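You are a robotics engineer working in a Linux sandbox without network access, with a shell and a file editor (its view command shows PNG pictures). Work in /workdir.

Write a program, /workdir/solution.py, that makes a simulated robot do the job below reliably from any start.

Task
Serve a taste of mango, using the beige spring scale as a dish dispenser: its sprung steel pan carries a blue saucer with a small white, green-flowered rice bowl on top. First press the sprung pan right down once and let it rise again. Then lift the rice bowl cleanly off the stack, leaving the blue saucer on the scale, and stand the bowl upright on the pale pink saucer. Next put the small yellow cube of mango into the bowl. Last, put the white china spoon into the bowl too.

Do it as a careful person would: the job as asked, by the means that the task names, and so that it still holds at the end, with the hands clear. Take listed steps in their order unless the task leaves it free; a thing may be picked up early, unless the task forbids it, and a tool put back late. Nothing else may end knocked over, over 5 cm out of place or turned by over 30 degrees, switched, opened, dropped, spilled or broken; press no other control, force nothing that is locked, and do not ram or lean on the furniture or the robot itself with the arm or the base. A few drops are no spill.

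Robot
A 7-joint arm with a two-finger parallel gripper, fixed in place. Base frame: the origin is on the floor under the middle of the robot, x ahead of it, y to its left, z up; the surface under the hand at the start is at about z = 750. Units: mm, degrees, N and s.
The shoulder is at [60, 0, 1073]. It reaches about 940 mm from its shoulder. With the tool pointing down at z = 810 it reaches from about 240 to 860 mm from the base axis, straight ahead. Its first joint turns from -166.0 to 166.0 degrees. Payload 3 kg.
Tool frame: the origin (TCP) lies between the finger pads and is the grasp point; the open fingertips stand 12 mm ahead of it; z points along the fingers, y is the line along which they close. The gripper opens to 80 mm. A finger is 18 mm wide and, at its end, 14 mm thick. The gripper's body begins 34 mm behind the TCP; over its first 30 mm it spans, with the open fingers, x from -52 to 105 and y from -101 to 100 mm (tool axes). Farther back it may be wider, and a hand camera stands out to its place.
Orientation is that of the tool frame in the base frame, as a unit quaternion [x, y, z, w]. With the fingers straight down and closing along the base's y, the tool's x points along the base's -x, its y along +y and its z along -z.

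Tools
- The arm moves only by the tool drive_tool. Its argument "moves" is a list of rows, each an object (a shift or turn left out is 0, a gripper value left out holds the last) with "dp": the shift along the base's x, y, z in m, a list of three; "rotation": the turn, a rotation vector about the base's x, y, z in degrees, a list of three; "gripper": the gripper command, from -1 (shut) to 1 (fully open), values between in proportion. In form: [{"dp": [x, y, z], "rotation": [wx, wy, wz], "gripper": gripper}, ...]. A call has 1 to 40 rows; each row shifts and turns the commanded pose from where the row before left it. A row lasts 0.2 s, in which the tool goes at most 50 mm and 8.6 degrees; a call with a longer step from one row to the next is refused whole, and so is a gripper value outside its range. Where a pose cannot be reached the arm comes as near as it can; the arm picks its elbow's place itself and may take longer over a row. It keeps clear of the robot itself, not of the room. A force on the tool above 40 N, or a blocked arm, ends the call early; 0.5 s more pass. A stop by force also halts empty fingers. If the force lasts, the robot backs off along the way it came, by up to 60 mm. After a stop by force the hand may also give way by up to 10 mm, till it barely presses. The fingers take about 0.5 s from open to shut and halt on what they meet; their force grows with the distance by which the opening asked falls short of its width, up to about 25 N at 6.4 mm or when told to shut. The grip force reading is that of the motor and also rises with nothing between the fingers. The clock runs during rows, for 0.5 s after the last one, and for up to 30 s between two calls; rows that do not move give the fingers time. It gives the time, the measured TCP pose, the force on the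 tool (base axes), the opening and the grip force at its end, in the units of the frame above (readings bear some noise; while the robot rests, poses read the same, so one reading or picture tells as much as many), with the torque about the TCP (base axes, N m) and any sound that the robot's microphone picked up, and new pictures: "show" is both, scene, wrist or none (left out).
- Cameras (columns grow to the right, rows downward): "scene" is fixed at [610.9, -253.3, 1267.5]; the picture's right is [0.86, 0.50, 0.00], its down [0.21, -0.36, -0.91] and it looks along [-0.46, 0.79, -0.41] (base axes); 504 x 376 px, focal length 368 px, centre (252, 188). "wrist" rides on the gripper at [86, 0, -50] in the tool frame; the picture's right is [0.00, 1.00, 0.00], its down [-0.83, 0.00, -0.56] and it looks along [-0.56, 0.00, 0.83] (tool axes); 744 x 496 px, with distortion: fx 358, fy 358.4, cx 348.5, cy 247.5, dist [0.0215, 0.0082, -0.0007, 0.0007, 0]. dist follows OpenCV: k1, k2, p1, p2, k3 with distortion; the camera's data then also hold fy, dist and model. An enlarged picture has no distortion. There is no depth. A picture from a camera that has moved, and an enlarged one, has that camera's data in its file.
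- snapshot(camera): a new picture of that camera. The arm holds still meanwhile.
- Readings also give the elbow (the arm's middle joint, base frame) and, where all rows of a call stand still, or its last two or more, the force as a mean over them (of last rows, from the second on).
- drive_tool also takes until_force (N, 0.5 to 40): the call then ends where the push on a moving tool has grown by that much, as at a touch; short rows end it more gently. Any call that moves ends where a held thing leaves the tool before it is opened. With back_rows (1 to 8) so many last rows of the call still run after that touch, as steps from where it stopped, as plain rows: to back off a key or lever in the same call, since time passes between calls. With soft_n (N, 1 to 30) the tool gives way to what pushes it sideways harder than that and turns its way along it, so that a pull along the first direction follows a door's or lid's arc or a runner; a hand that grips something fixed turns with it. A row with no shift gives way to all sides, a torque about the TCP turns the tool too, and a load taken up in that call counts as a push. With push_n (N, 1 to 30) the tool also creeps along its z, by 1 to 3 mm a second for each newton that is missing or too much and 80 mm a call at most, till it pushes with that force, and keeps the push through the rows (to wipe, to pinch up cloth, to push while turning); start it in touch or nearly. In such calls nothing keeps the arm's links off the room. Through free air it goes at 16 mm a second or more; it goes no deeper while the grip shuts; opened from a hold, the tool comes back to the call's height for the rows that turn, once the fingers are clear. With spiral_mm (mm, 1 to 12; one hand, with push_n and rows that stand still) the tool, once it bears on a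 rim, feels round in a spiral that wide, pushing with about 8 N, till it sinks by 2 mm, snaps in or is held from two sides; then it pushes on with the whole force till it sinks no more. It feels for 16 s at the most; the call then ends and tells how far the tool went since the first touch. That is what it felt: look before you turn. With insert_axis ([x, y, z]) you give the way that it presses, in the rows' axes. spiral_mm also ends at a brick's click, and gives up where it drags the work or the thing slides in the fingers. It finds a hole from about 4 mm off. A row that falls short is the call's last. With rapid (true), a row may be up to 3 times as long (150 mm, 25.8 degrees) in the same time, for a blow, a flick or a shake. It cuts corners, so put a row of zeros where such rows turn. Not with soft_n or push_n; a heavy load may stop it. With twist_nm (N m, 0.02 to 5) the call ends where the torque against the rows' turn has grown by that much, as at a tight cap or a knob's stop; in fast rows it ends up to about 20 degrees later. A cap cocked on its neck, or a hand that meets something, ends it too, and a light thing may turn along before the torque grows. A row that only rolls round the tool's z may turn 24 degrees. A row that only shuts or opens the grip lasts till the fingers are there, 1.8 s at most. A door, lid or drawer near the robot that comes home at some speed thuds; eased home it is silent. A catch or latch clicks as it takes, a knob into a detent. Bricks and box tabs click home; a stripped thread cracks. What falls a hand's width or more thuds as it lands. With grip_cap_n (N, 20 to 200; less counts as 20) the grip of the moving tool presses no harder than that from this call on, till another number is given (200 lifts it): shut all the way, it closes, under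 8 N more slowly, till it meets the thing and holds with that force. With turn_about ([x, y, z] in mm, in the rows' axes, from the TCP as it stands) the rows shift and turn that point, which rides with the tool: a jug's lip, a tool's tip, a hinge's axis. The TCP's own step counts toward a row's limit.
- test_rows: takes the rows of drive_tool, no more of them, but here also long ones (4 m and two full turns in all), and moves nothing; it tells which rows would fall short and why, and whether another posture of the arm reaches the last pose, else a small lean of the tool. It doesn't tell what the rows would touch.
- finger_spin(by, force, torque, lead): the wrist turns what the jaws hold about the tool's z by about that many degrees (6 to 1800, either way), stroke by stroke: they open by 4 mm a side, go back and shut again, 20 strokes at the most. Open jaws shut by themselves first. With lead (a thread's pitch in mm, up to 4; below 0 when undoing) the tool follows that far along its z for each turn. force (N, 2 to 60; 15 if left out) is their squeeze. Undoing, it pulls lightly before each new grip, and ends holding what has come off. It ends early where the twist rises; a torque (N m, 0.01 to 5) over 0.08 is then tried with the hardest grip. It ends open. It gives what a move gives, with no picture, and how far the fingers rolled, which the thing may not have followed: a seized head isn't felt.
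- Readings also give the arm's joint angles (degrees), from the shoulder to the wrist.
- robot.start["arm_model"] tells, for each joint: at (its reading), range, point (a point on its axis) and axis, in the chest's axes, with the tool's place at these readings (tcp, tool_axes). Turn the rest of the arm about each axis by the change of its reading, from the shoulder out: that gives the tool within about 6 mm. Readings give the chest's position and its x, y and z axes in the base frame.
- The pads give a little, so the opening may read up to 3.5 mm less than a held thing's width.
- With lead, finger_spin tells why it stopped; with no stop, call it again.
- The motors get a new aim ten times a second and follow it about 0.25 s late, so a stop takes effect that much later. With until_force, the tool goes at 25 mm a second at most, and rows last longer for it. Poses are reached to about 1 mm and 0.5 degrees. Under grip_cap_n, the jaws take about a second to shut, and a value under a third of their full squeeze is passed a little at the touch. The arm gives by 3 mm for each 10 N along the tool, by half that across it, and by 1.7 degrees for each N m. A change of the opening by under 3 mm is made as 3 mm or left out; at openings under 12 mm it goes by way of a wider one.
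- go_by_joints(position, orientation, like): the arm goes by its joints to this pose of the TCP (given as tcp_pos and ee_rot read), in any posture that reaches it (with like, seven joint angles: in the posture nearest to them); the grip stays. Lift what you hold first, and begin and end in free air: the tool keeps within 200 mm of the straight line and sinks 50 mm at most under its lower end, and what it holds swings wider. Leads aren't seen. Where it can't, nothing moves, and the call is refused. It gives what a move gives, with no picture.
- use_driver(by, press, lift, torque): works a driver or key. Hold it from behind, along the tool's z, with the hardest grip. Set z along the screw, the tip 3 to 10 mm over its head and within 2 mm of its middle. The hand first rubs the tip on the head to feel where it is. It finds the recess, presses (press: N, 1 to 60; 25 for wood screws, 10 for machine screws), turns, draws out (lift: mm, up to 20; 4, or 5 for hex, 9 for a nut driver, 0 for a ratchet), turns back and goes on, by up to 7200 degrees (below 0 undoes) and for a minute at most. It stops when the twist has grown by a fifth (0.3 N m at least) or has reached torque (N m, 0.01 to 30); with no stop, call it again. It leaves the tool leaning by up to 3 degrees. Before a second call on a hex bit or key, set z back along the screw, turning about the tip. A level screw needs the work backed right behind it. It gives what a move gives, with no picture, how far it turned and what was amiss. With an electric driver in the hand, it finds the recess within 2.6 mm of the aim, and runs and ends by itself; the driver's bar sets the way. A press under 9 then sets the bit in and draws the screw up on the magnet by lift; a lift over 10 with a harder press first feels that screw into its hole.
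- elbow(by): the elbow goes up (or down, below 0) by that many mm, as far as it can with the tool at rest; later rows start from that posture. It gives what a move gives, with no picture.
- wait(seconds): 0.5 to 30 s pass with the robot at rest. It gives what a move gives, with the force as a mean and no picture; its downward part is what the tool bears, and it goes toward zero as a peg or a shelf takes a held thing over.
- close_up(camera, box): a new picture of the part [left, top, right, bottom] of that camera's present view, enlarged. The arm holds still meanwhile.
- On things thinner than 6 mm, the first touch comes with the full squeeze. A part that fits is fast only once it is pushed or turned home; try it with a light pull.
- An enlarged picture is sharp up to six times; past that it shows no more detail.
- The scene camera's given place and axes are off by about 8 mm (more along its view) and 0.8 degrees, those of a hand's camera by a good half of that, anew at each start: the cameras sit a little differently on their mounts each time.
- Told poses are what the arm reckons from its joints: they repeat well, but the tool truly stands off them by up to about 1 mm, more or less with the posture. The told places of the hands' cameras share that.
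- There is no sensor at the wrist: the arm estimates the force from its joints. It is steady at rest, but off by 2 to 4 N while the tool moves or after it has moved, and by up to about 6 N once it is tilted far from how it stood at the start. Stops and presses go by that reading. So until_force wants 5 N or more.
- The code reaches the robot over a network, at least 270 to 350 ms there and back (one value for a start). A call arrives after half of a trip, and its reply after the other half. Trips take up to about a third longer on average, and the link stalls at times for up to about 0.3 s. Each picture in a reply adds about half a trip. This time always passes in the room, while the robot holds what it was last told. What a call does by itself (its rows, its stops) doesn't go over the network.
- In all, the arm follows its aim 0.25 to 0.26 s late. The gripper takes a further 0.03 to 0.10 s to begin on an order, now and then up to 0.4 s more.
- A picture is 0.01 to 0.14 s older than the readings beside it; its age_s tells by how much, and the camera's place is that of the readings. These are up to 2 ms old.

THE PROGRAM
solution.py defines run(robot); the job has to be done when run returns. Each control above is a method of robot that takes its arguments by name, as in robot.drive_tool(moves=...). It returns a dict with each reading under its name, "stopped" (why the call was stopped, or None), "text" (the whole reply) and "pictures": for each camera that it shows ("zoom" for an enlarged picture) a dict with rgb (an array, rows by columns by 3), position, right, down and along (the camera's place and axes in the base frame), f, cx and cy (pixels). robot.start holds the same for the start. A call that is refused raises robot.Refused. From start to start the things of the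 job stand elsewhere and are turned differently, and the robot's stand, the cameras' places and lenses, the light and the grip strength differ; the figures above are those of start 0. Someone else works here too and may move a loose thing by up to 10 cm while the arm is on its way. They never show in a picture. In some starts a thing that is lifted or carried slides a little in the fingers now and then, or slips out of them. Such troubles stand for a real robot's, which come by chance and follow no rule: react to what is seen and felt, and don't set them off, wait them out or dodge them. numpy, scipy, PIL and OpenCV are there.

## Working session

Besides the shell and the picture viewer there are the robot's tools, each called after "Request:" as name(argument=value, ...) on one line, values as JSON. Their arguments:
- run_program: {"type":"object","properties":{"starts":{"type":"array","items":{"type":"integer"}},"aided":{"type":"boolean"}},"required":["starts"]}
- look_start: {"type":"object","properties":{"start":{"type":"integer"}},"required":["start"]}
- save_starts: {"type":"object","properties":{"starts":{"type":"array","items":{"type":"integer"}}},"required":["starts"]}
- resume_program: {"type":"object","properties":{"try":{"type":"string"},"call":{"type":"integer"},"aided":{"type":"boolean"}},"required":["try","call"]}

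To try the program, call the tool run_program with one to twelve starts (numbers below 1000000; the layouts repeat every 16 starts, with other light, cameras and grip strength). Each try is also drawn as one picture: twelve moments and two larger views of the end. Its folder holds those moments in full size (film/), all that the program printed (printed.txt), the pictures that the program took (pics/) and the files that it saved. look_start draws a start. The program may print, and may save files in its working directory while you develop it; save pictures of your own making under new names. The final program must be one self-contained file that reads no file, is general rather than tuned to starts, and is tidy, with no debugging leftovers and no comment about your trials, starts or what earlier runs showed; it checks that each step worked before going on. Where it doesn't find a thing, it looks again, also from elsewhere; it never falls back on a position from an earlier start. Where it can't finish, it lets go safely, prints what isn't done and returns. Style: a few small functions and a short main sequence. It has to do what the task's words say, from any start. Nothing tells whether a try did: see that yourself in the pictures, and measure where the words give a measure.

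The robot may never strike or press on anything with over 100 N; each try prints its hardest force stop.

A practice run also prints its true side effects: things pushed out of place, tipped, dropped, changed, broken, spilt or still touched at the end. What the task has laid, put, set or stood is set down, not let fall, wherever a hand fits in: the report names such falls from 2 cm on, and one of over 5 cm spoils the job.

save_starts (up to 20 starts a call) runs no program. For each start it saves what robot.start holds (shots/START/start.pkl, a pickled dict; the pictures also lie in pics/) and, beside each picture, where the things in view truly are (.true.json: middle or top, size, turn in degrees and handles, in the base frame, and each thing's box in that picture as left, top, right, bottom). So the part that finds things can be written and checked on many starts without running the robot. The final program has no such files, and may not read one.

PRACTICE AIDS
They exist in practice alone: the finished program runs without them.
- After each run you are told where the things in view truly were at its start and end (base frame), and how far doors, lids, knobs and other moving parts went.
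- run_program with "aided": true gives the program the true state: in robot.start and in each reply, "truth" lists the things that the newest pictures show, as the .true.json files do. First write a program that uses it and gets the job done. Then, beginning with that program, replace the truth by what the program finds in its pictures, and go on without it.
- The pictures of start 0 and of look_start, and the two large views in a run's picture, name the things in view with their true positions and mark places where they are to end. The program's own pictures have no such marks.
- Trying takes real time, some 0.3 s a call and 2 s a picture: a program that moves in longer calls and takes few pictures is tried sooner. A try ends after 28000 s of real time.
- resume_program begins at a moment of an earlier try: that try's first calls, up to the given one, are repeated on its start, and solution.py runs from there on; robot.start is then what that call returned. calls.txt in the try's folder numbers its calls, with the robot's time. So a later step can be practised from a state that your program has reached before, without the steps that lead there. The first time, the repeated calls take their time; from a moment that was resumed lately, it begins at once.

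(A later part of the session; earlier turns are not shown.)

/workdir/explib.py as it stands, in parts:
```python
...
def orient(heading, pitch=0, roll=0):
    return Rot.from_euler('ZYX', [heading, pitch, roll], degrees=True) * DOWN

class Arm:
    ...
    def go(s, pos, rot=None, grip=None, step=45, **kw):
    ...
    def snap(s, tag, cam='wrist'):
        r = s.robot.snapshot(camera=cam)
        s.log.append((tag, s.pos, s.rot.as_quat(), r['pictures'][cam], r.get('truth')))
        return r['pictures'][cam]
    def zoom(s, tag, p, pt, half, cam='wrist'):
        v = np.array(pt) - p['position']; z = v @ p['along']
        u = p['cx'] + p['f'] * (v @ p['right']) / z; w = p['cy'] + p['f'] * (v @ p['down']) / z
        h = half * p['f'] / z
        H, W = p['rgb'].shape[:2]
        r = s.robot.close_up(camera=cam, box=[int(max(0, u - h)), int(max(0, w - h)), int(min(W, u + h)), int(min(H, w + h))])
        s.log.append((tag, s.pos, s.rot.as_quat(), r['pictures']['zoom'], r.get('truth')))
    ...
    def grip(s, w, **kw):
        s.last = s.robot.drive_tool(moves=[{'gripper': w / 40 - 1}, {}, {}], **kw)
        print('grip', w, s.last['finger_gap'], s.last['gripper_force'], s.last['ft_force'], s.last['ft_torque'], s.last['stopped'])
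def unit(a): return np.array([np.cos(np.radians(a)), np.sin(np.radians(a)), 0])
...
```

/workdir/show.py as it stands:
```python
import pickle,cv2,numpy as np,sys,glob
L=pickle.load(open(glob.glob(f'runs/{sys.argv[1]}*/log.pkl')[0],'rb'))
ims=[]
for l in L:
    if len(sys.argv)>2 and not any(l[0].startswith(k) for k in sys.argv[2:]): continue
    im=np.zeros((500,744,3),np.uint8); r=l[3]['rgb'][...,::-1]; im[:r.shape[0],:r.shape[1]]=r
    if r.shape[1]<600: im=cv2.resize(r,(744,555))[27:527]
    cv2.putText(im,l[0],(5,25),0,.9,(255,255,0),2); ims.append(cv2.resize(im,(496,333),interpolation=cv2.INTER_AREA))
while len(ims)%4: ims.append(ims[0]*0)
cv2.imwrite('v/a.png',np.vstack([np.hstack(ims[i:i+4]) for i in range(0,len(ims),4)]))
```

View /workdir/v/a.png

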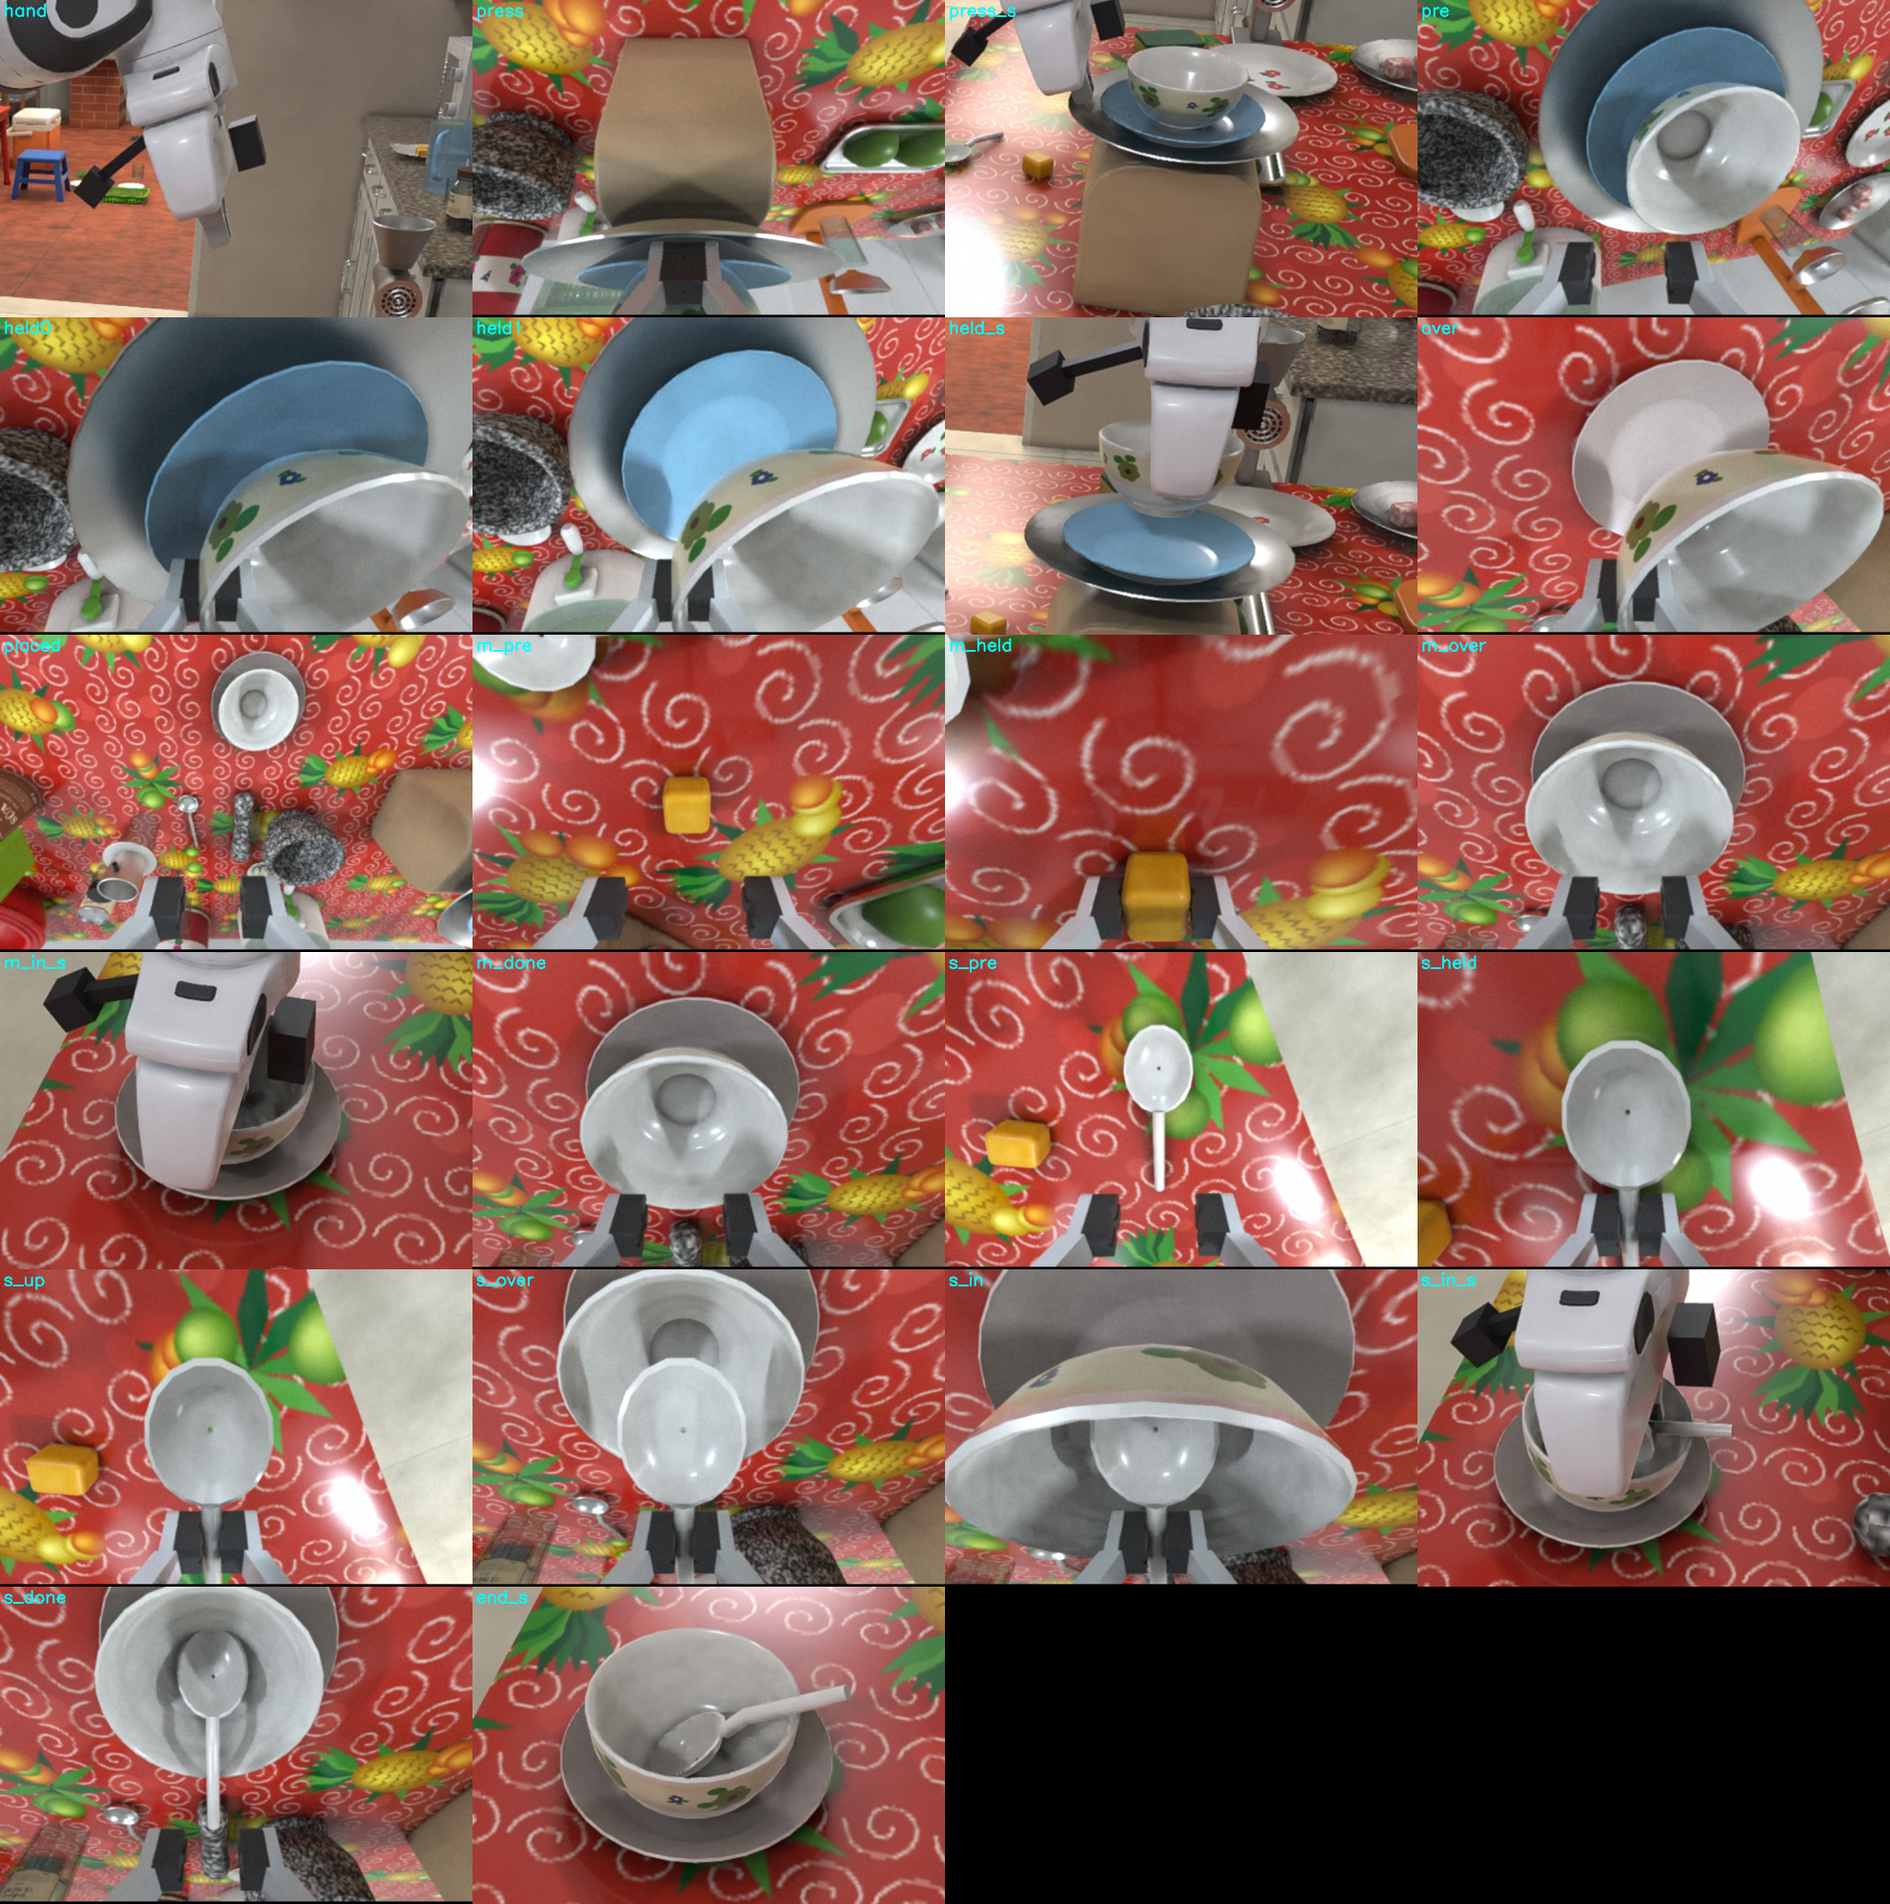

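```bash
cd /workdir; grep -n -E ' (5[6-9]|6[0-3])\.' runs/003_start7/calls.txt; sed -i "s/, 'q', s.last\['joint angles'\], 't', s.last\['clock'\])/)/; s/s.last\['stopped'\], 'F'/(s.last['stopped'] or '')[:50], 'F'/" explib.py; cp explib.py solution.py; cat >> solution.py <<'E'
def run(robot):
    a = Arm(robot)
    try: main(a, robot)
    finally: pickle.dump(a.log, open('log.pkl', 'wb'))
def main(a, robot):
    sc = robot.snapshot(camera='scene')['pictures']['scene']
    def get(n):
        T = robot.snapshot(camera='scene')['truth']
        t = min([t for t in T if n in t['name']], key=lambda t: t['centre'][2]); print('   TRUE', t['name'], t['centre'], t['yaw'], t['tilt'], t['foot_top_z'])
        return np.array(t['centre']), t['yaw']
    b = np.array([490, 294, 782]); m = [142, 713]; R = orient(6)
    a.grip(32); a.grip(25); a.grip(32); a.grip(24); a.grip(32); a.grip(23); a.grip(0, grip_cap_n=20); a.grip(0)
    a.go([m[0], m[1], 830], R, step=15); get('mango'); a.snap('m_up')
    a.go([m[0], m[1], 1080], R); print(a.last['elbow'], a.last['joint angles'])
    a.last = robot.elbow(by=100); print(a.last['text'])
    print(robot.test_rows(moves=[{'dp': [0, 0, -.3]}, {'rotation': [0, 0, -60]}, {'dp': [0, .3, 0]}]))
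    R = orient(45); a.go([b[0], b[1], 1080], R); a.go([b[0], b[1], 850], R); a.snap('m_over'); print(a.last['elbow'], a.last['joint angles'])
    a.go([b[0], b[1], 800], R, step=15); a.go([b[0], b[1], 774], R, step=2, until_force=6); get('mango')
    a.go(a.pos + 1 * Z, R); a.grip(31); get('mango'); a.go([b[0], b[1], 850], R, step=15); a.snap('m_done'); a.go([b[0], b[1], 1080], R)
    s, yaw = get('china spoon'); h = yaw % 360; sign = 1
    if h > 250: h -= 180; sign = -1
    R = orient(h, -10 * sign); g = s * [1, 1, 0] - 8 * unit(yaw) + 766 * Z
    a.go([g[0], g[1], 1080], R, grip=34); a.go(g + 70 * Z, R); a.go(g + 10 * Z, R, step=15); a.go(g, R, step=3, until_force=8); print(a.last['elbow'], a.last['joint angles'])
    a.grip(0, grip_cap_n=200); a.go(g + 60 * Z, R, step=15); a.go([g[0], g[1], 1080], R)
    R = orient(45, 10 * sign); d = b * [1, 1, 0] - sign * 27 * unit(45) + 812 * Z
    a.go([d[0], d[1], 1080], R); a.go(d + 50 * Z, R); a.snap('s_over'); a.go(d + 15 * Z, R, step=15); a.go(d - 8 * Z, R, step=2, until_force=7); a.snap('s_in'); get('china spoon')
    a.grip(22); get('china spoon'); a.go(d + 60 * Z, R, step=15); a.snap('s_done'); a.go(d + 200 * Z, R); a.zoom('end_s', sc, b, 90, 'scene')
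E
```

```text
47:47 57.0 s drive_tool
48:48 58.9 s drive_tool
49:49 60.5 s drive_tool
50:50 62.9 s drive_tool
51:51 63.2 s snapshot
```

Request:
resume_program(try="003_start7", call=49, aided=true)

```text
start 7: the program ran to its end; ended at 133 s after 48 calls; force stops 0; side effects: none; picture: runs/004_start7/film.png
truly, at the start (base frame, mm): spring scale pan middle [389.0, 672.0, 951.0], slid to 2.2 (shut 0.0, open 22.0); green-flowered rice bowl middle [389.0, 672.0, 979.0], turned -135.0 degrees; melamine saucer middle [487.0, 298.0, 761.0], turned 89.0 degrees; mango piece middle [142.0, 713.0, 762.0], turned 6.0 degrees; china spoon middle [53.0, 675.0, 757.0], turned -76.0 degrees; melamine saucer middle [389.0, 672.0, 958.0], turned -135.0 degrees
truly, at the end (base frame, mm): spring scale pan middle [388.0, 671.0, 952.0], slid to 0.6 (shut 0.0, open 22.0); green-flowered rice bowl middle [490.0, 295.0, 782.0], turned -135.0 degrees; melamine saucer middle [487.0, 298.0, 761.0], turned 89.0 degrees; mango piece middle [491.0, 296.0, 770.0], turned 45.0 degrees; china spoon middle [500.0, 308.0, 802.0], turned -133.0 degrees; melamine saucer middle [388.0, 671.0, 960.0], turned -135.0 degrees; drip coffee filter middle [813.0, 318.0, 885.0], turned -135.0 degrees; stone pestle middle [669.0, 469.0, 770.0], turned -32.0 degrees; stone mortar middle [601.0, 559.0, 798.0], turned -135.0 degrees; steel spoon middle [743.0, 389.0, 757.0], turned -130.0 degrees; drinking glass middle [813.0, 318.0, 803.0], turned -135.0 degrees; spring scale middle [388.0, 671.0, 833.0], turned -135.0 degrees
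truly, parts that move: spring scale pan slides from 0 (shut) to 22 (open) mm: 2.2 at the start, 0.6 to 19.4 on the way, 0.6 at the end; salad spinner crank turns from 0 (shut) to 360 (open) degrees: 0 at the start, 0 to 0 on the way, 0 at the end
re': [253.0, 935.0, 771.0], 'size': [72.0, 72.0, 33.0], 'yaw': -135.0, 'tilt': 0, 'foot_top_z': [754.0, 787.0]}, {'name': 'small steel tray', 'centre': [226.0, 962.0, 757.0], 'size': [110.0, 190.0, 14.0], 'yaw': -135.0, 'tilt': 0, 'foot_top_z': [750.0, 764.0]}], 'pictures': {}}
go [ 490  294 1080] err [ 0.1  0.8 -0.2] 0.16  F [2.0, -0.5, -0.8] gap 23.2 15.1
go [490 294 850] err [0.3 0.5 0.6] 0.12  F [0.1, 1.4, -0.5] gap 23.2 15.3
[213.9, 79.0, 1349.9] [21.1, 17.6, 12.7, 133.2, -7.7, 29.7, -5.1]
go [490 294 800] err [ 0.3  0.  -0.8] 0.03  F [0.4, 0.4, -0.7] gap 23.2 15.2
go [490 294 774] err [0.1 0.1 3.3] 0.03 stopped in row 13: the force on the tool changed b F [2.1, 0.7, -0.2] gap 23.2 15.0
   TRUE mango piece [490.0, 295.0, 770.0] 45.0 0 [758.0, 782.0]
go [490. 294. 778.] err [0.2 0.  0.4] 0.03  F [0.8, 0.4, -1.5] gap 23.2 14.7
grip 31 31.1 0.0 [0.7, 0.8, -0.6] [-0.16, 0.15, 0.05] None
   TRUE mango piece [490.0, 295.0, 770.0] 45.0 0 [758.0, 782.0]
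go [490 294 850] err [-1.1 -0.9 -0.5] 0.03  F [1.5, -0.1, 0.2] gap 31.4 0.0
go [ 490  294 1080] err [0.1 0.  1.1] 0.12  F [1.3, 0.1, -1.4] gap 31.4 0.1
   TRUE china spoon [53.0, 675.0, 757.0] -76.0 0 [750.0, 765.0]
go [  51.  683. 1080.] err [ 0.3  0.9 -1.5] 0.38  F [1.9, 0.6, -1.6] gap 34.2 0.0
go [ 51. 683. 836.] err [-0.7  0.2  0.5] 0.33  F [1.7, -0.1, 1.0] gap 34.2 0.0
go [ 51. 683. 776.] err [ 0.3 -0.3 -0.2] 0.27  F [-0.1, 1.4, -0.6] gap 34.2 0.0
go [ 51. 683. 766.] err [-0.4 -0.6  0.1] 0.52  F [0.3, 1.0, -0.4] gap 34.2 0.1
[135.0, 300.1, 1179.0] [68.3, 58.1, 30.2, 81.1, -32.6, 59.8, 4.3]
grip 0 7.3 28.0 [0.3, 1.1, -0.3] [-0.12, 0.24, 0.05] None
go [ 51. 683. 826.] err [-0.2  0.3  0.3] 0.19  F [0.1, 1.6, -1.4] gap 7.3 28.0
go [  51.  683. 1080.] err [ 0.1 -0.8  0.2] 0.16  F [0.6, 1.1, -1.2] gap 7.3 27.6
go [ 509.  313. 1080.] err [-0.1 -0.4 -0.7] 0.12  F [1.2, 0.5, 0.2] gap 7.3 27.5
go [509. 313. 862.] err [-0.5  0.1  0.6] 0.22  F [1.3, 0.4, 1.0] gap 7.3 27.8
go [509. 313. 827.] err [ 0.4  0.2 -0.2] 0.27  F [1.4, 1.8, 1.1] gap 7.3 27.7
go [509. 313. 804.] err [ 0.9  1.  10.9] 0.28 stopped in row 10: the force on the tool changed b F [-0.2, 0.4, 1.2] gap 7.3 27.6
   TRUE china spoon [506.0, 311.0, 804.0] -135.0 20 [776.0, 832.0]
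grip 22 22.1 0.0 [0.2, 0.7, 0.1] [0.04, 0.21, 0.09] None
   TRUE china spoon [500.0, 307.0, 802.0] -133.0 21 [772.0, 831.0]
go [509. 313. 872.] err [-0.3  0.  -0.8] 0.22  F [0.9, 1.9, 1.1] gap 22.1 0.0
go [ 509.  313. 1012.] err [0.1 0.  0.9] 0.13  F [0.8, 1.5, -1.5] gap 22.1 0.1
```

```bash
cd /workdir; d=$(ls -d runs/* | tail -1); head -42 $d/printed.txt | cut -c1-900; python3 show.py $(basename $d)
```

```text
grip 32 30.8 0.1 [0.0, 0.0, -0.1] [0.11, 0.09, -0.04] None
grip 25 26.6 5.1 [0.1, 0.1, 0.0] [0.11, 0.09, -0.03] None
grip 32 31.4 0.2 [0.0, 0.0, 0.0] [0.11, 0.1, -0.03] None
grip 24 26.0 7.1 [0.0, 0.1, 0.0] [0.11, 0.1, -0.03] None
grip 32 32.2 0.1 [0.0, 0.1, -0.1] [0.11, 0.09, -0.03] None
grip 23 25.8 10.2 [0.1, 0.0, -0.1] [0.11, 0.09, -0.04] None
grip 0 23.8 16.6 [0.1, 0.1, -0.1] [0.11, 0.09, -0.04] None
grip 0 23.2 15.2 [0.1, 0.1, 0.0] [0.11, 0.08, -0.03] None
go [142 713 830] err [0.6 0.3 0.5] 0.17  F [1.8, 1.2, 0.0] gap 23.2 15.4
   TRUE mango piece [143.0, 714.0, 823.0] 6.0 0 [811.0, 835.0]
go [ 142  713 1080] err [-0.2  0.   0.4] 0.27  F [0.8, 1.8, -0.1] gap 23.2 14.8
[148.1, 232.1, 1285.0] [57.0, 37.4, 39.3, 71.3, -23.2, 78.9, 88.6]
clock: 80.0
tcp_pos: [142.1, 713.1, 1080.2]
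ee_rot: [-0.053, 0.999, 0.002, 0.002]
ft_force: [1.0, 0.8, 0.2]
ft_torque: [-0.12, 0.21, 0.1]
finger_gap: 23.2
gripper_force: 15.0
joint angles: [62.3, 35.1, 30.8, 71.6, -17.7, 77.6, 86.0]
elbow: [133.9, 232.0, 1291.0]
out of reach, approached as far as the arm can: row 1
chest position: [-0.1, -0.0, 1073.0]
chest axes: [[1.0, 0.0, 0.0], [0.0, 1.0, 0.0], [0.0, 0.0, 1.0]]
{'stopped': None, 'text': 'would fall short: row 3 (row 3: joint 7 at its end (1 is at the shoulder); short by 233.0 mm and 0.0 degrees; no clear posture reaches the last pose from here)', 'would fall short': 'row 3 (row 3: joint 7 at its end (1 is at the shoulder); short by 233.0 mm and 0.0 degrees; no clear posture reaches the last pose from here)', 'truth': [{'name': 'spring scale pan', 'centre': [388.0, 671.0, 952.0], 'moves': 'slides', 'axis': [0.0, 0.0, -1.0], 'now': 0.6, 'shut_open': [0.0, 22.0]}, {'name': 'green-flowered rice bowl', 'centre': [490.0, 294.0, 782.0], 'size': [108.0, 103.0, 56.0], 'yaw': -135.0, 'tilt': 0, 'foot_top_z': [754.0, 810.0]}, {'name': 'melamine saucer', 'centre': [487.0, 298.0, 761.0], 'size': [140.0, 133.0, 22.0], 'yaw': 89.0, 'tilt': 0, 'foot_top_z': [750.0, 772.0]}, {'name': 'mango piece', 'centre': [142.0, 713.0, 1072.0], 'size': [32.0, 28.0, 24.0], '
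go [ 490  294 1080] err [ 0.1  0.8 -0.2] 0.16  F [2.0, -0.5, -0.8] gap 23.2 15.1
go [490 294 850] err [0.3 0.5 0.6] 0.12  F [0.1, 1.4, -0.5] gap 23.2 15.3
[213.9, 79.0, 1349.9] [21.1, 17.6, 12.7, 133.2, -7.7, 29.7, -5.1]
go [490 294 800] err [ 0.3  0.  -0.8] 0.03  F [0.4, 0.4, -0.7] gap 23.2 15.2
go [490 294 774] err [0.1 0.1 3.3] 0.03 stopped in row 13: the force on the tool changed b F [2.1, 0.7, -0.2] gap 23.2 15.0
   TRUE mango piece [490.0, 295.0, 770.0] 45.0 0 [758.0, 782.0]
go [490. 294. 778.] err [0.2 0.  0.4] 0.03  F [0.8, 0.4, -1.5] gap 23.2 14.7
grip 31 31.1 0.0 [0.7, 0.8, -0.6] [-0.16, 0.15, 0.05] None
   TRUE mango piece [490.0, 295.0, 770.0] 45.0 0 [758.0, 782.0]
go [490 294 850] err [-1.1 -0.9 -0.5] 0.03  F [1.5, -0.1, 0.2] gap 31.4 0.0
go [ 490  294 1080] err [0.1 0.  1.1] 0.12  F [1.3, 0.1, -1.4] gap 31.4 0.1
   TRUE china spoon [53.0, 675.0, 757.0] -76.0 0 [750.0, 765.0]
go [  51.  683. 1080.] err [ 0.3  0.9 -1.5] 0.38  F [1.9, 0.6, -1.6] gap 34.2 0.0
go [ 51. 683. 836.] err [-0.7  0.2  0.5] 0.33  F [1.7, -0.1, 1.0] gap 34.2 0.0
go [ 51. 683. 776.] err [ 0.3 -0.3 -0.2] 0.27  F [-0.1, 1.4, -0.6] gap 34.2 0.0
go [ 51. 683. 766.] err [-0.4 -0.6  0.1] 0.52  F [0.3, 1.0, -0.4] gap 34.2 0.1
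[135.0, 300.1, 1179.0] [68.3, 58.1, 30.2, 81.1, -32.6, 59.8, 4.3]
```

View /workdir/v/a.png

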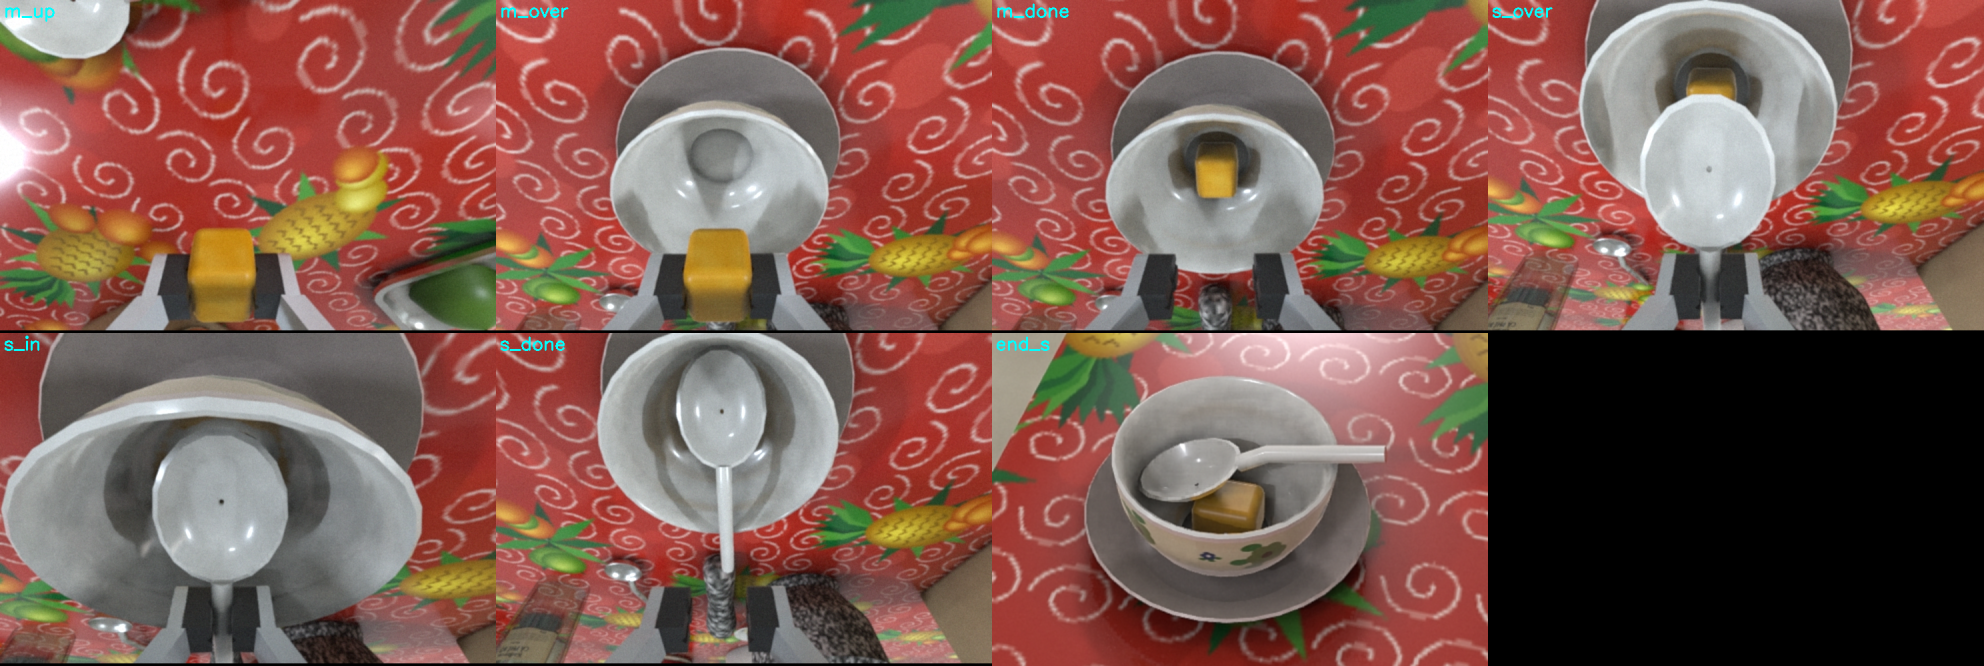

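```bash
cd /workdir; cp explib.py solution.py; sed -i "/print('go'/d" solution.py; cat >> solution.py <<'E'
def run(robot):
    a = Arm(robot)
    c = [t for t in robot.start['truth'] if 'bowl' in t['name']][0]['centre']
    az = np.degrees(np.arctan2(c[1], c[0]))
    for side, turn in ((28, 40), (-32, -48), (-4, -8)):
        a.go(520 * unit(az + side) + 1190 * Z, orient(az + turn, 15))
        robot.snapshot(camera='wrist')
E
```

```text
(no output)
```

Request:
run_program(starts=[16,17,18,19,4,21,22,23], aided=true)

```text
start 16: the program ran to its end; ended at 11 s after 6 calls; force stops 0; side effects: none; picture: runs/005_start16/film.png
truly, at the start (base frame, mm): spring scale pan middle [354.0, 636.0, 951.0], slid to 2.2 (shut 0.0, open 22.0); green-flowered rice bowl middle [354.0, 636.0, 979.0], turned -135.0 degrees; melamine saucer middle [379.0, 283.0, 761.0], turned 93.0 degrees; mango piece middle [199.0, 541.0, 762.0], turned -156.0 degrees; china spoon middle [11.0, 733.0, 757.0], turned -138.0 degrees; melamine saucer middle [354.0, 636.0, 958.0], turned -135.0 degrees
truly, at the end (base frame, mm): spring scale pan middle [354.0, 636.0, 951.0], slid to 2.2 (shut 0.0, open 22.0); green-flowered rice bowl middle [354.0, 636.0, 979.0], turned -135.0 degrees; melamine saucer middle [379.0, 283.0, 761.0], turned 93.0 degrees; mango piece middle [199.0, 541.0, 762.0], turned -156.0 degrees; china spoon middle [11.0, 733.0, 757.0], turned -138.0 degrees; melamine saucer middle [354.0, 636.0, 958.0], turned -135.0 degrees; spring scale needle middle [299.0, 673.0, 853.0], turned to 35.2 degrees (shut 0.0, open 360.0); spring scale middle [354.0, 636.0, 833.0], turned -135.0 degrees
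truly, parts that move: spring scale pan slides from 0 (shut) to 22 (open) mm: 2.2 at the start, 2.2 to 2.2 on the way, 2.2 at the end; spring scale needle turns from 0 (shut) to 360 (open) degrees: 35.2 at the start, 35.2 to 35.2 on the way, 35.2 at the end

start 17: the program ran to its end; ended at 12 s after 6 calls; force stops 0; side effects: none; picture: runs/005_start17/film.png
truly, at the start (base frame, mm): spring scale pan middle [424.0, 636.0, 951.0], slid to 2.2 (shut 0.0, open 22.0); green-flowered rice bowl middle [424.0, 636.0, 979.0], turned -135.0 degrees; melamine saucer middle [505.0, 317.0, 761.0], turned 32.0 degrees; mango piece middle [308.0, 485.0, 762.0], turned 139.0 degrees; china spoon middle [189.0, 739.0, 757.0], turned -28.0 degrees; melamine saucer middle [424.0, 636.0, 958.0], turned -135.0 degrees
truly, at the end (base frame, mm): spring scale pan middle [424.0, 636.0, 951.0], slid to 2.2 (shut 0.0, open 22.0); green-flowered rice bowl middle [424.0, 636.0, 979.0], turned -135.0 degrees; melamine saucer middle [505.0, 317.0, 761.0], turned 32.0 degrees; mango piece middle [308.0, 485.0, 762.0], turned 139.0 degrees; china spoon middle [189.0, 739.0, 757.0], turned -28.0 degrees; melamine saucer middle [424.0, 636.0, 958.0], turned -135.0 degrees; spring scale needle middle [370.0, 673.0, 853.0], turned to 35.2 degrees (shut 0.0, open 360.0); spring scale middle [424.0, 636.0, 833.0], turned -135.0 degrees
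truly, parts that move: spring scale pan slides from 0 (shut) to 22 (open) mm: 2.2 at the start, 2.2 to 2.2 on the way, 2.2 at the end; spring scale needle turns from 0 (shut) to 360 (open) degrees: 35.2 at the start, 35.2 to 35.2 on the way, 35.2 at the end

start 18: the program ran to its end; ended at 10 s after 6 calls; force stops 0; side effects: none; picture: runs/005_start18/film.png
truly, at the start (base frame, mm): spring scale pan middle [318.0, 601.0, 951.0], slid to 2.2 (shut 0.0, open 22.0); green-flowered rice bowl middle [318.0, 601.0, 979.0], turned -135.0 degrees; melamine saucer middle [252.0, 309.0, 761.0], turned 69.0 degrees; mango piece middle [173.0, 651.0, 762.0], turned 54.0 degrees; china spoon middle [28.0, 529.0, 757.0], turned -9.0 degrees; melamine saucer middle [318.0, 601.0, 958.0], turned -135.0 degrees
truly, at the end (base frame, mm): spring scale pan middle [318.0, 601.0, 951.0], slid to 2.2 (shut 0.0, open 22.0); green-flowered rice bowl middle [318.0, 601.0, 979.0], turned -135.0 degrees; melamine saucer middle [252.0, 309.0, 761.0], turned 69.0 degrees; mango piece middle [173.0, 651.0, 762.0], turned 54.0 degrees; china spoon middle [28.0, 529.0, 757.0], turned -9.0 degrees; melamine saucer middle [318.0, 601.0, 958.0], turned -135.0 degrees; spring scale middle [318.0, 601.0, 833.0], turned -135.0 degrees
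truly, parts that move: spring scale pan slides from 0 (shut) to 22 (open) mm: 2.2 at the start, 2.2 to 2.2 on the way, 2.2 at the end; spring scale needle turns from 0 (shut) to 360 (open) degrees: 35.2 at the start, 35.2 to 35.2 on the way, 35.2 at the end

start 19: the program ran to its end; ended at 11 s after 6 calls; force stops 0; side effects: none; picture: runs/005_start19/film.png
truly, at the start (base frame, mm): spring scale pan middle [424.0, 636.0, 951.0], slid to 2.2 (shut 0.0, open 22.0); green-flowered rice bowl middle [424.0, 636.0, 979.0], turned -135.0 degrees; melamine saucer middle [436.0, 330.0, 761.0], turned -112.0 degrees; mango piece middle [244.0, 675.0, 762.0], turned 85.0 degrees; china spoon middle [193.0, 528.0, 757.0], turned -174.0 degrees; melamine saucer middle [424.0, 636.0, 958.0], turned -135.0 degrees
truly, at the end (base frame, mm): spring scale pan middle [424.0, 636.0, 951.0], slid to 2.2 (shut 0.0, open 22.0); green-flowered rice bowl middle [424.0, 636.0, 979.0], turned -135.0 degrees; melamine saucer middle [436.0, 330.0, 761.0], turned -112.0 degrees; mango piece middle [244.0, 675.0, 762.0], turned 85.0 degrees; china spoon middle [193.0, 528.0, 757.0], turned -174.0 degrees; melamine saucer middle [424.0, 636.0, 958.0], turned -135.0 degrees; spring scale middle [424.0, 636.0, 833.0], turned -135.0 degrees
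truly, parts that move: spring scale pan slides from 0 (shut) to 22 (open) mm: 2.2 at the start, 2.2 to 2.2 on the way, 2.2 at the end

start 4: the program ran to its end; ended at 12 s after 6 calls; force stops 0; side effects: none; picture: runs/005_start4/film.png
truly, at the start (base frame, mm): spring scale pan middle [354.0, 566.0, 951.0], slid to 2.2 (shut 0.0, open 22.0); green-flowered rice bowl middle [354.0, 566.0, 979.0], turned -135.0 degrees; melamine saucer middle [441.0, 181.0, 761.0], turned -11.0 degrees; mango piece middle [59.0, 583.0, 762.0], turned -74.0 degrees; china spoon middle [163.0, 682.0, 757.0], turned 179.0 degrees; melamine saucer middle [354.0, 566.0, 958.0], turned -135.0 degrees
truly, at the end (base frame, mm): spring scale pan middle [354.0, 566.0, 951.0], slid to 2.2 (shut 0.0, open 22.0); green-flowered rice bowl middle [354.0, 566.0, 979.0], turned -135.0 degrees; melamine saucer middle [441.0, 181.0, 761.0], turned -11.0 degrees; mango piece middle [59.0, 583.0, 762.0], turned -74.0 degrees; china spoon middle [163.0, 682.0, 757.0], turned 179.0 degrees; melamine saucer middle [354.0, 566.0, 958.0], turned -135.0 degrees; spring scale middle [354.0, 566.0, 833.0], turned -135.0 degrees
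truly, parts that move: spring scale pan slides from 0 (shut) to 22 (open) mm: 2.2 at the start, 2.2 to 2.2 on the way, 2.2 at the end; spring scale needle turns from 0 (shut) to 360 (open) degrees: 35.2 at the start, 35.2 to 35.2 on the way, 35.2 at the end

start 21: the program ran to its end; ended at 11 s after 6 calls; force stops 0; side effects: none; picture: runs/005_start21/film.png
truly, at the start (base frame, mm): spring scale pan middle [460.0, 601.0, 951.0], slid to 2.2 (shut 0.0, open 22.0); green-flowered rice bowl middle [460.0, 601.0, 979.0], turned -135.0 degrees; melamine saucer middle [513.0, 325.0, 761.0], turned 140.0 degrees; mango piece middle [296.0, 705.0, 762.0], turned 37.0 degrees; china spoon middle [276.0, 617.0, 757.0], turned -26.0 degrees; melamine saucer middle [460.0, 601.0, 958.0], turned -135.0 degrees
truly, at the end (base frame, mm): spring scale pan middle [460.0, 601.0, 951.0], slid to 2.2 (shut 0.0, open 22.0); green-flowered rice bowl middle [460.0, 601.0, 979.0], turned -135.0 degrees; melamine saucer middle [513.0, 325.0, 761.0], turned 140.0 degrees; mango piece middle [296.0, 705.0, 762.0], turned 37.0 degrees; china spoon middle [276.0, 617.0, 757.0], turned -26.0 degrees; melamine saucer middle [460.0, 601.0, 958.0], turned -135.0 degrees; spring scale middle [460.0, 601.0, 833.0], turned -135.0 degrees
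truly, parts that move: spring scale pan slides from 0 (shut) to 22 (open) mm: 2.2 at the start, 2.2 to 2.2 on the way, 2.2 at the end

start 22: the program ran to its end; ended at 11 s after 6 calls; force stops 0; side effects: none; picture: runs/005_start22/film.png
truly, at the start (base frame, mm): spring scale pan middle [424.0, 566.0, 951.0], slid to 2.2 (shut 0.0, open 22.0); green-flowered rice bowl middle [424.0, 566.0, 979.0], turned -135.0 degrees; melamine saucer middle [439.0, 196.0, 761.0], turned 161.0 degrees; mango piece middle [288.0, 582.0, 762.0], turned 54.0 degrees; china spoon middle [263.0, 373.0, 757.0], turned -8.0 degrees; melamine saucer middle [424.0, 566.0, 958.0], turned -135.0 degrees
truly, at the end (base frame, mm): spring scale pan middle [424.0, 566.0, 951.0], slid to 2.2 (shut 0.0, open 22.0); green-flowered rice bowl middle [424.0, 566.0, 979.0], turned -135.0 degrees; melamine saucer middle [439.0, 196.0, 761.0], turned 161.0 degrees; mango piece middle [288.0, 582.0, 762.0], turned 54.0 degrees; china spoon middle [263.0, 373.0, 757.0], turned -8.0 degrees; melamine saucer middle [424.0, 566.0, 958.0], turned -135.0 degrees; spring scale middle [424.0, 566.0, 833.0], turned -135.0 degrees
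truly, parts that move: spring scale pan slides from 0 (shut) to 22 (open) mm: 2.2 at the start, 2.2 to 2.2 on the way, 2.2 at the end

start 23: the program ran to its end; ended at 10 s after 6 calls; force stops 0; side effects: none; picture: runs/005_start23/film.png
truly, at the start (base frame, mm): spring scale pan middle [389.0, 672.0, 951.0], slid to 2.2 (shut 0.0, open 22.0); green-flowered rice bowl middle [389.0, 672.0, 979.0], turned -135.0 degrees; melamine saucer middle [487.0, 298.0, 761.0], turned 89.0 degrees; mango piece middle [142.0, 713.0, 762.0], turned 6.0 degrees; china spoon middle [53.0, 675.0, 757.0], turned -76.0 degrees; melamine saucer middle [389.0, 672.0, 958.0], turned -135.0 degrees
truly, at the end (base frame, mm): spring scale pan middle [389.0, 672.0, 951.0], slid to 2.2 (shut 0.0, open 22.0); green-flowered rice bowl middle [389.0, 672.0, 979.0], turned -135.0 degrees; melamine saucer middle [487.0, 298.0, 761.0], turned 89.0 degrees; mango piece middle [142.0, 713.0, 762.0], turned 6.0 degrees; china spoon middle [53.0, 675.0, 757.0], turned -76.0 degrees; melamine saucer middle [389.0, 672.0, 958.0], turned -135.0 degrees; spring scale needle middle [335.0, 708.0, 853.0], turned to 35.2 degrees (shut 0.0, open 360.0); spring scale middle [389.0, 672.0, 833.0], turned -135.0 degrees
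truly, parts that move: spring scale pan slides from 0 (shut) to 22 (open) mm: 2.2 at the start, 2.2 to 2.2 on the way, 2.2 at the end; spring scale needle turns from 0 (shut) to 360 (open) degrees: 35.2 at the start, 35.2 to 35.2 on the way, 35.2 at the end
```

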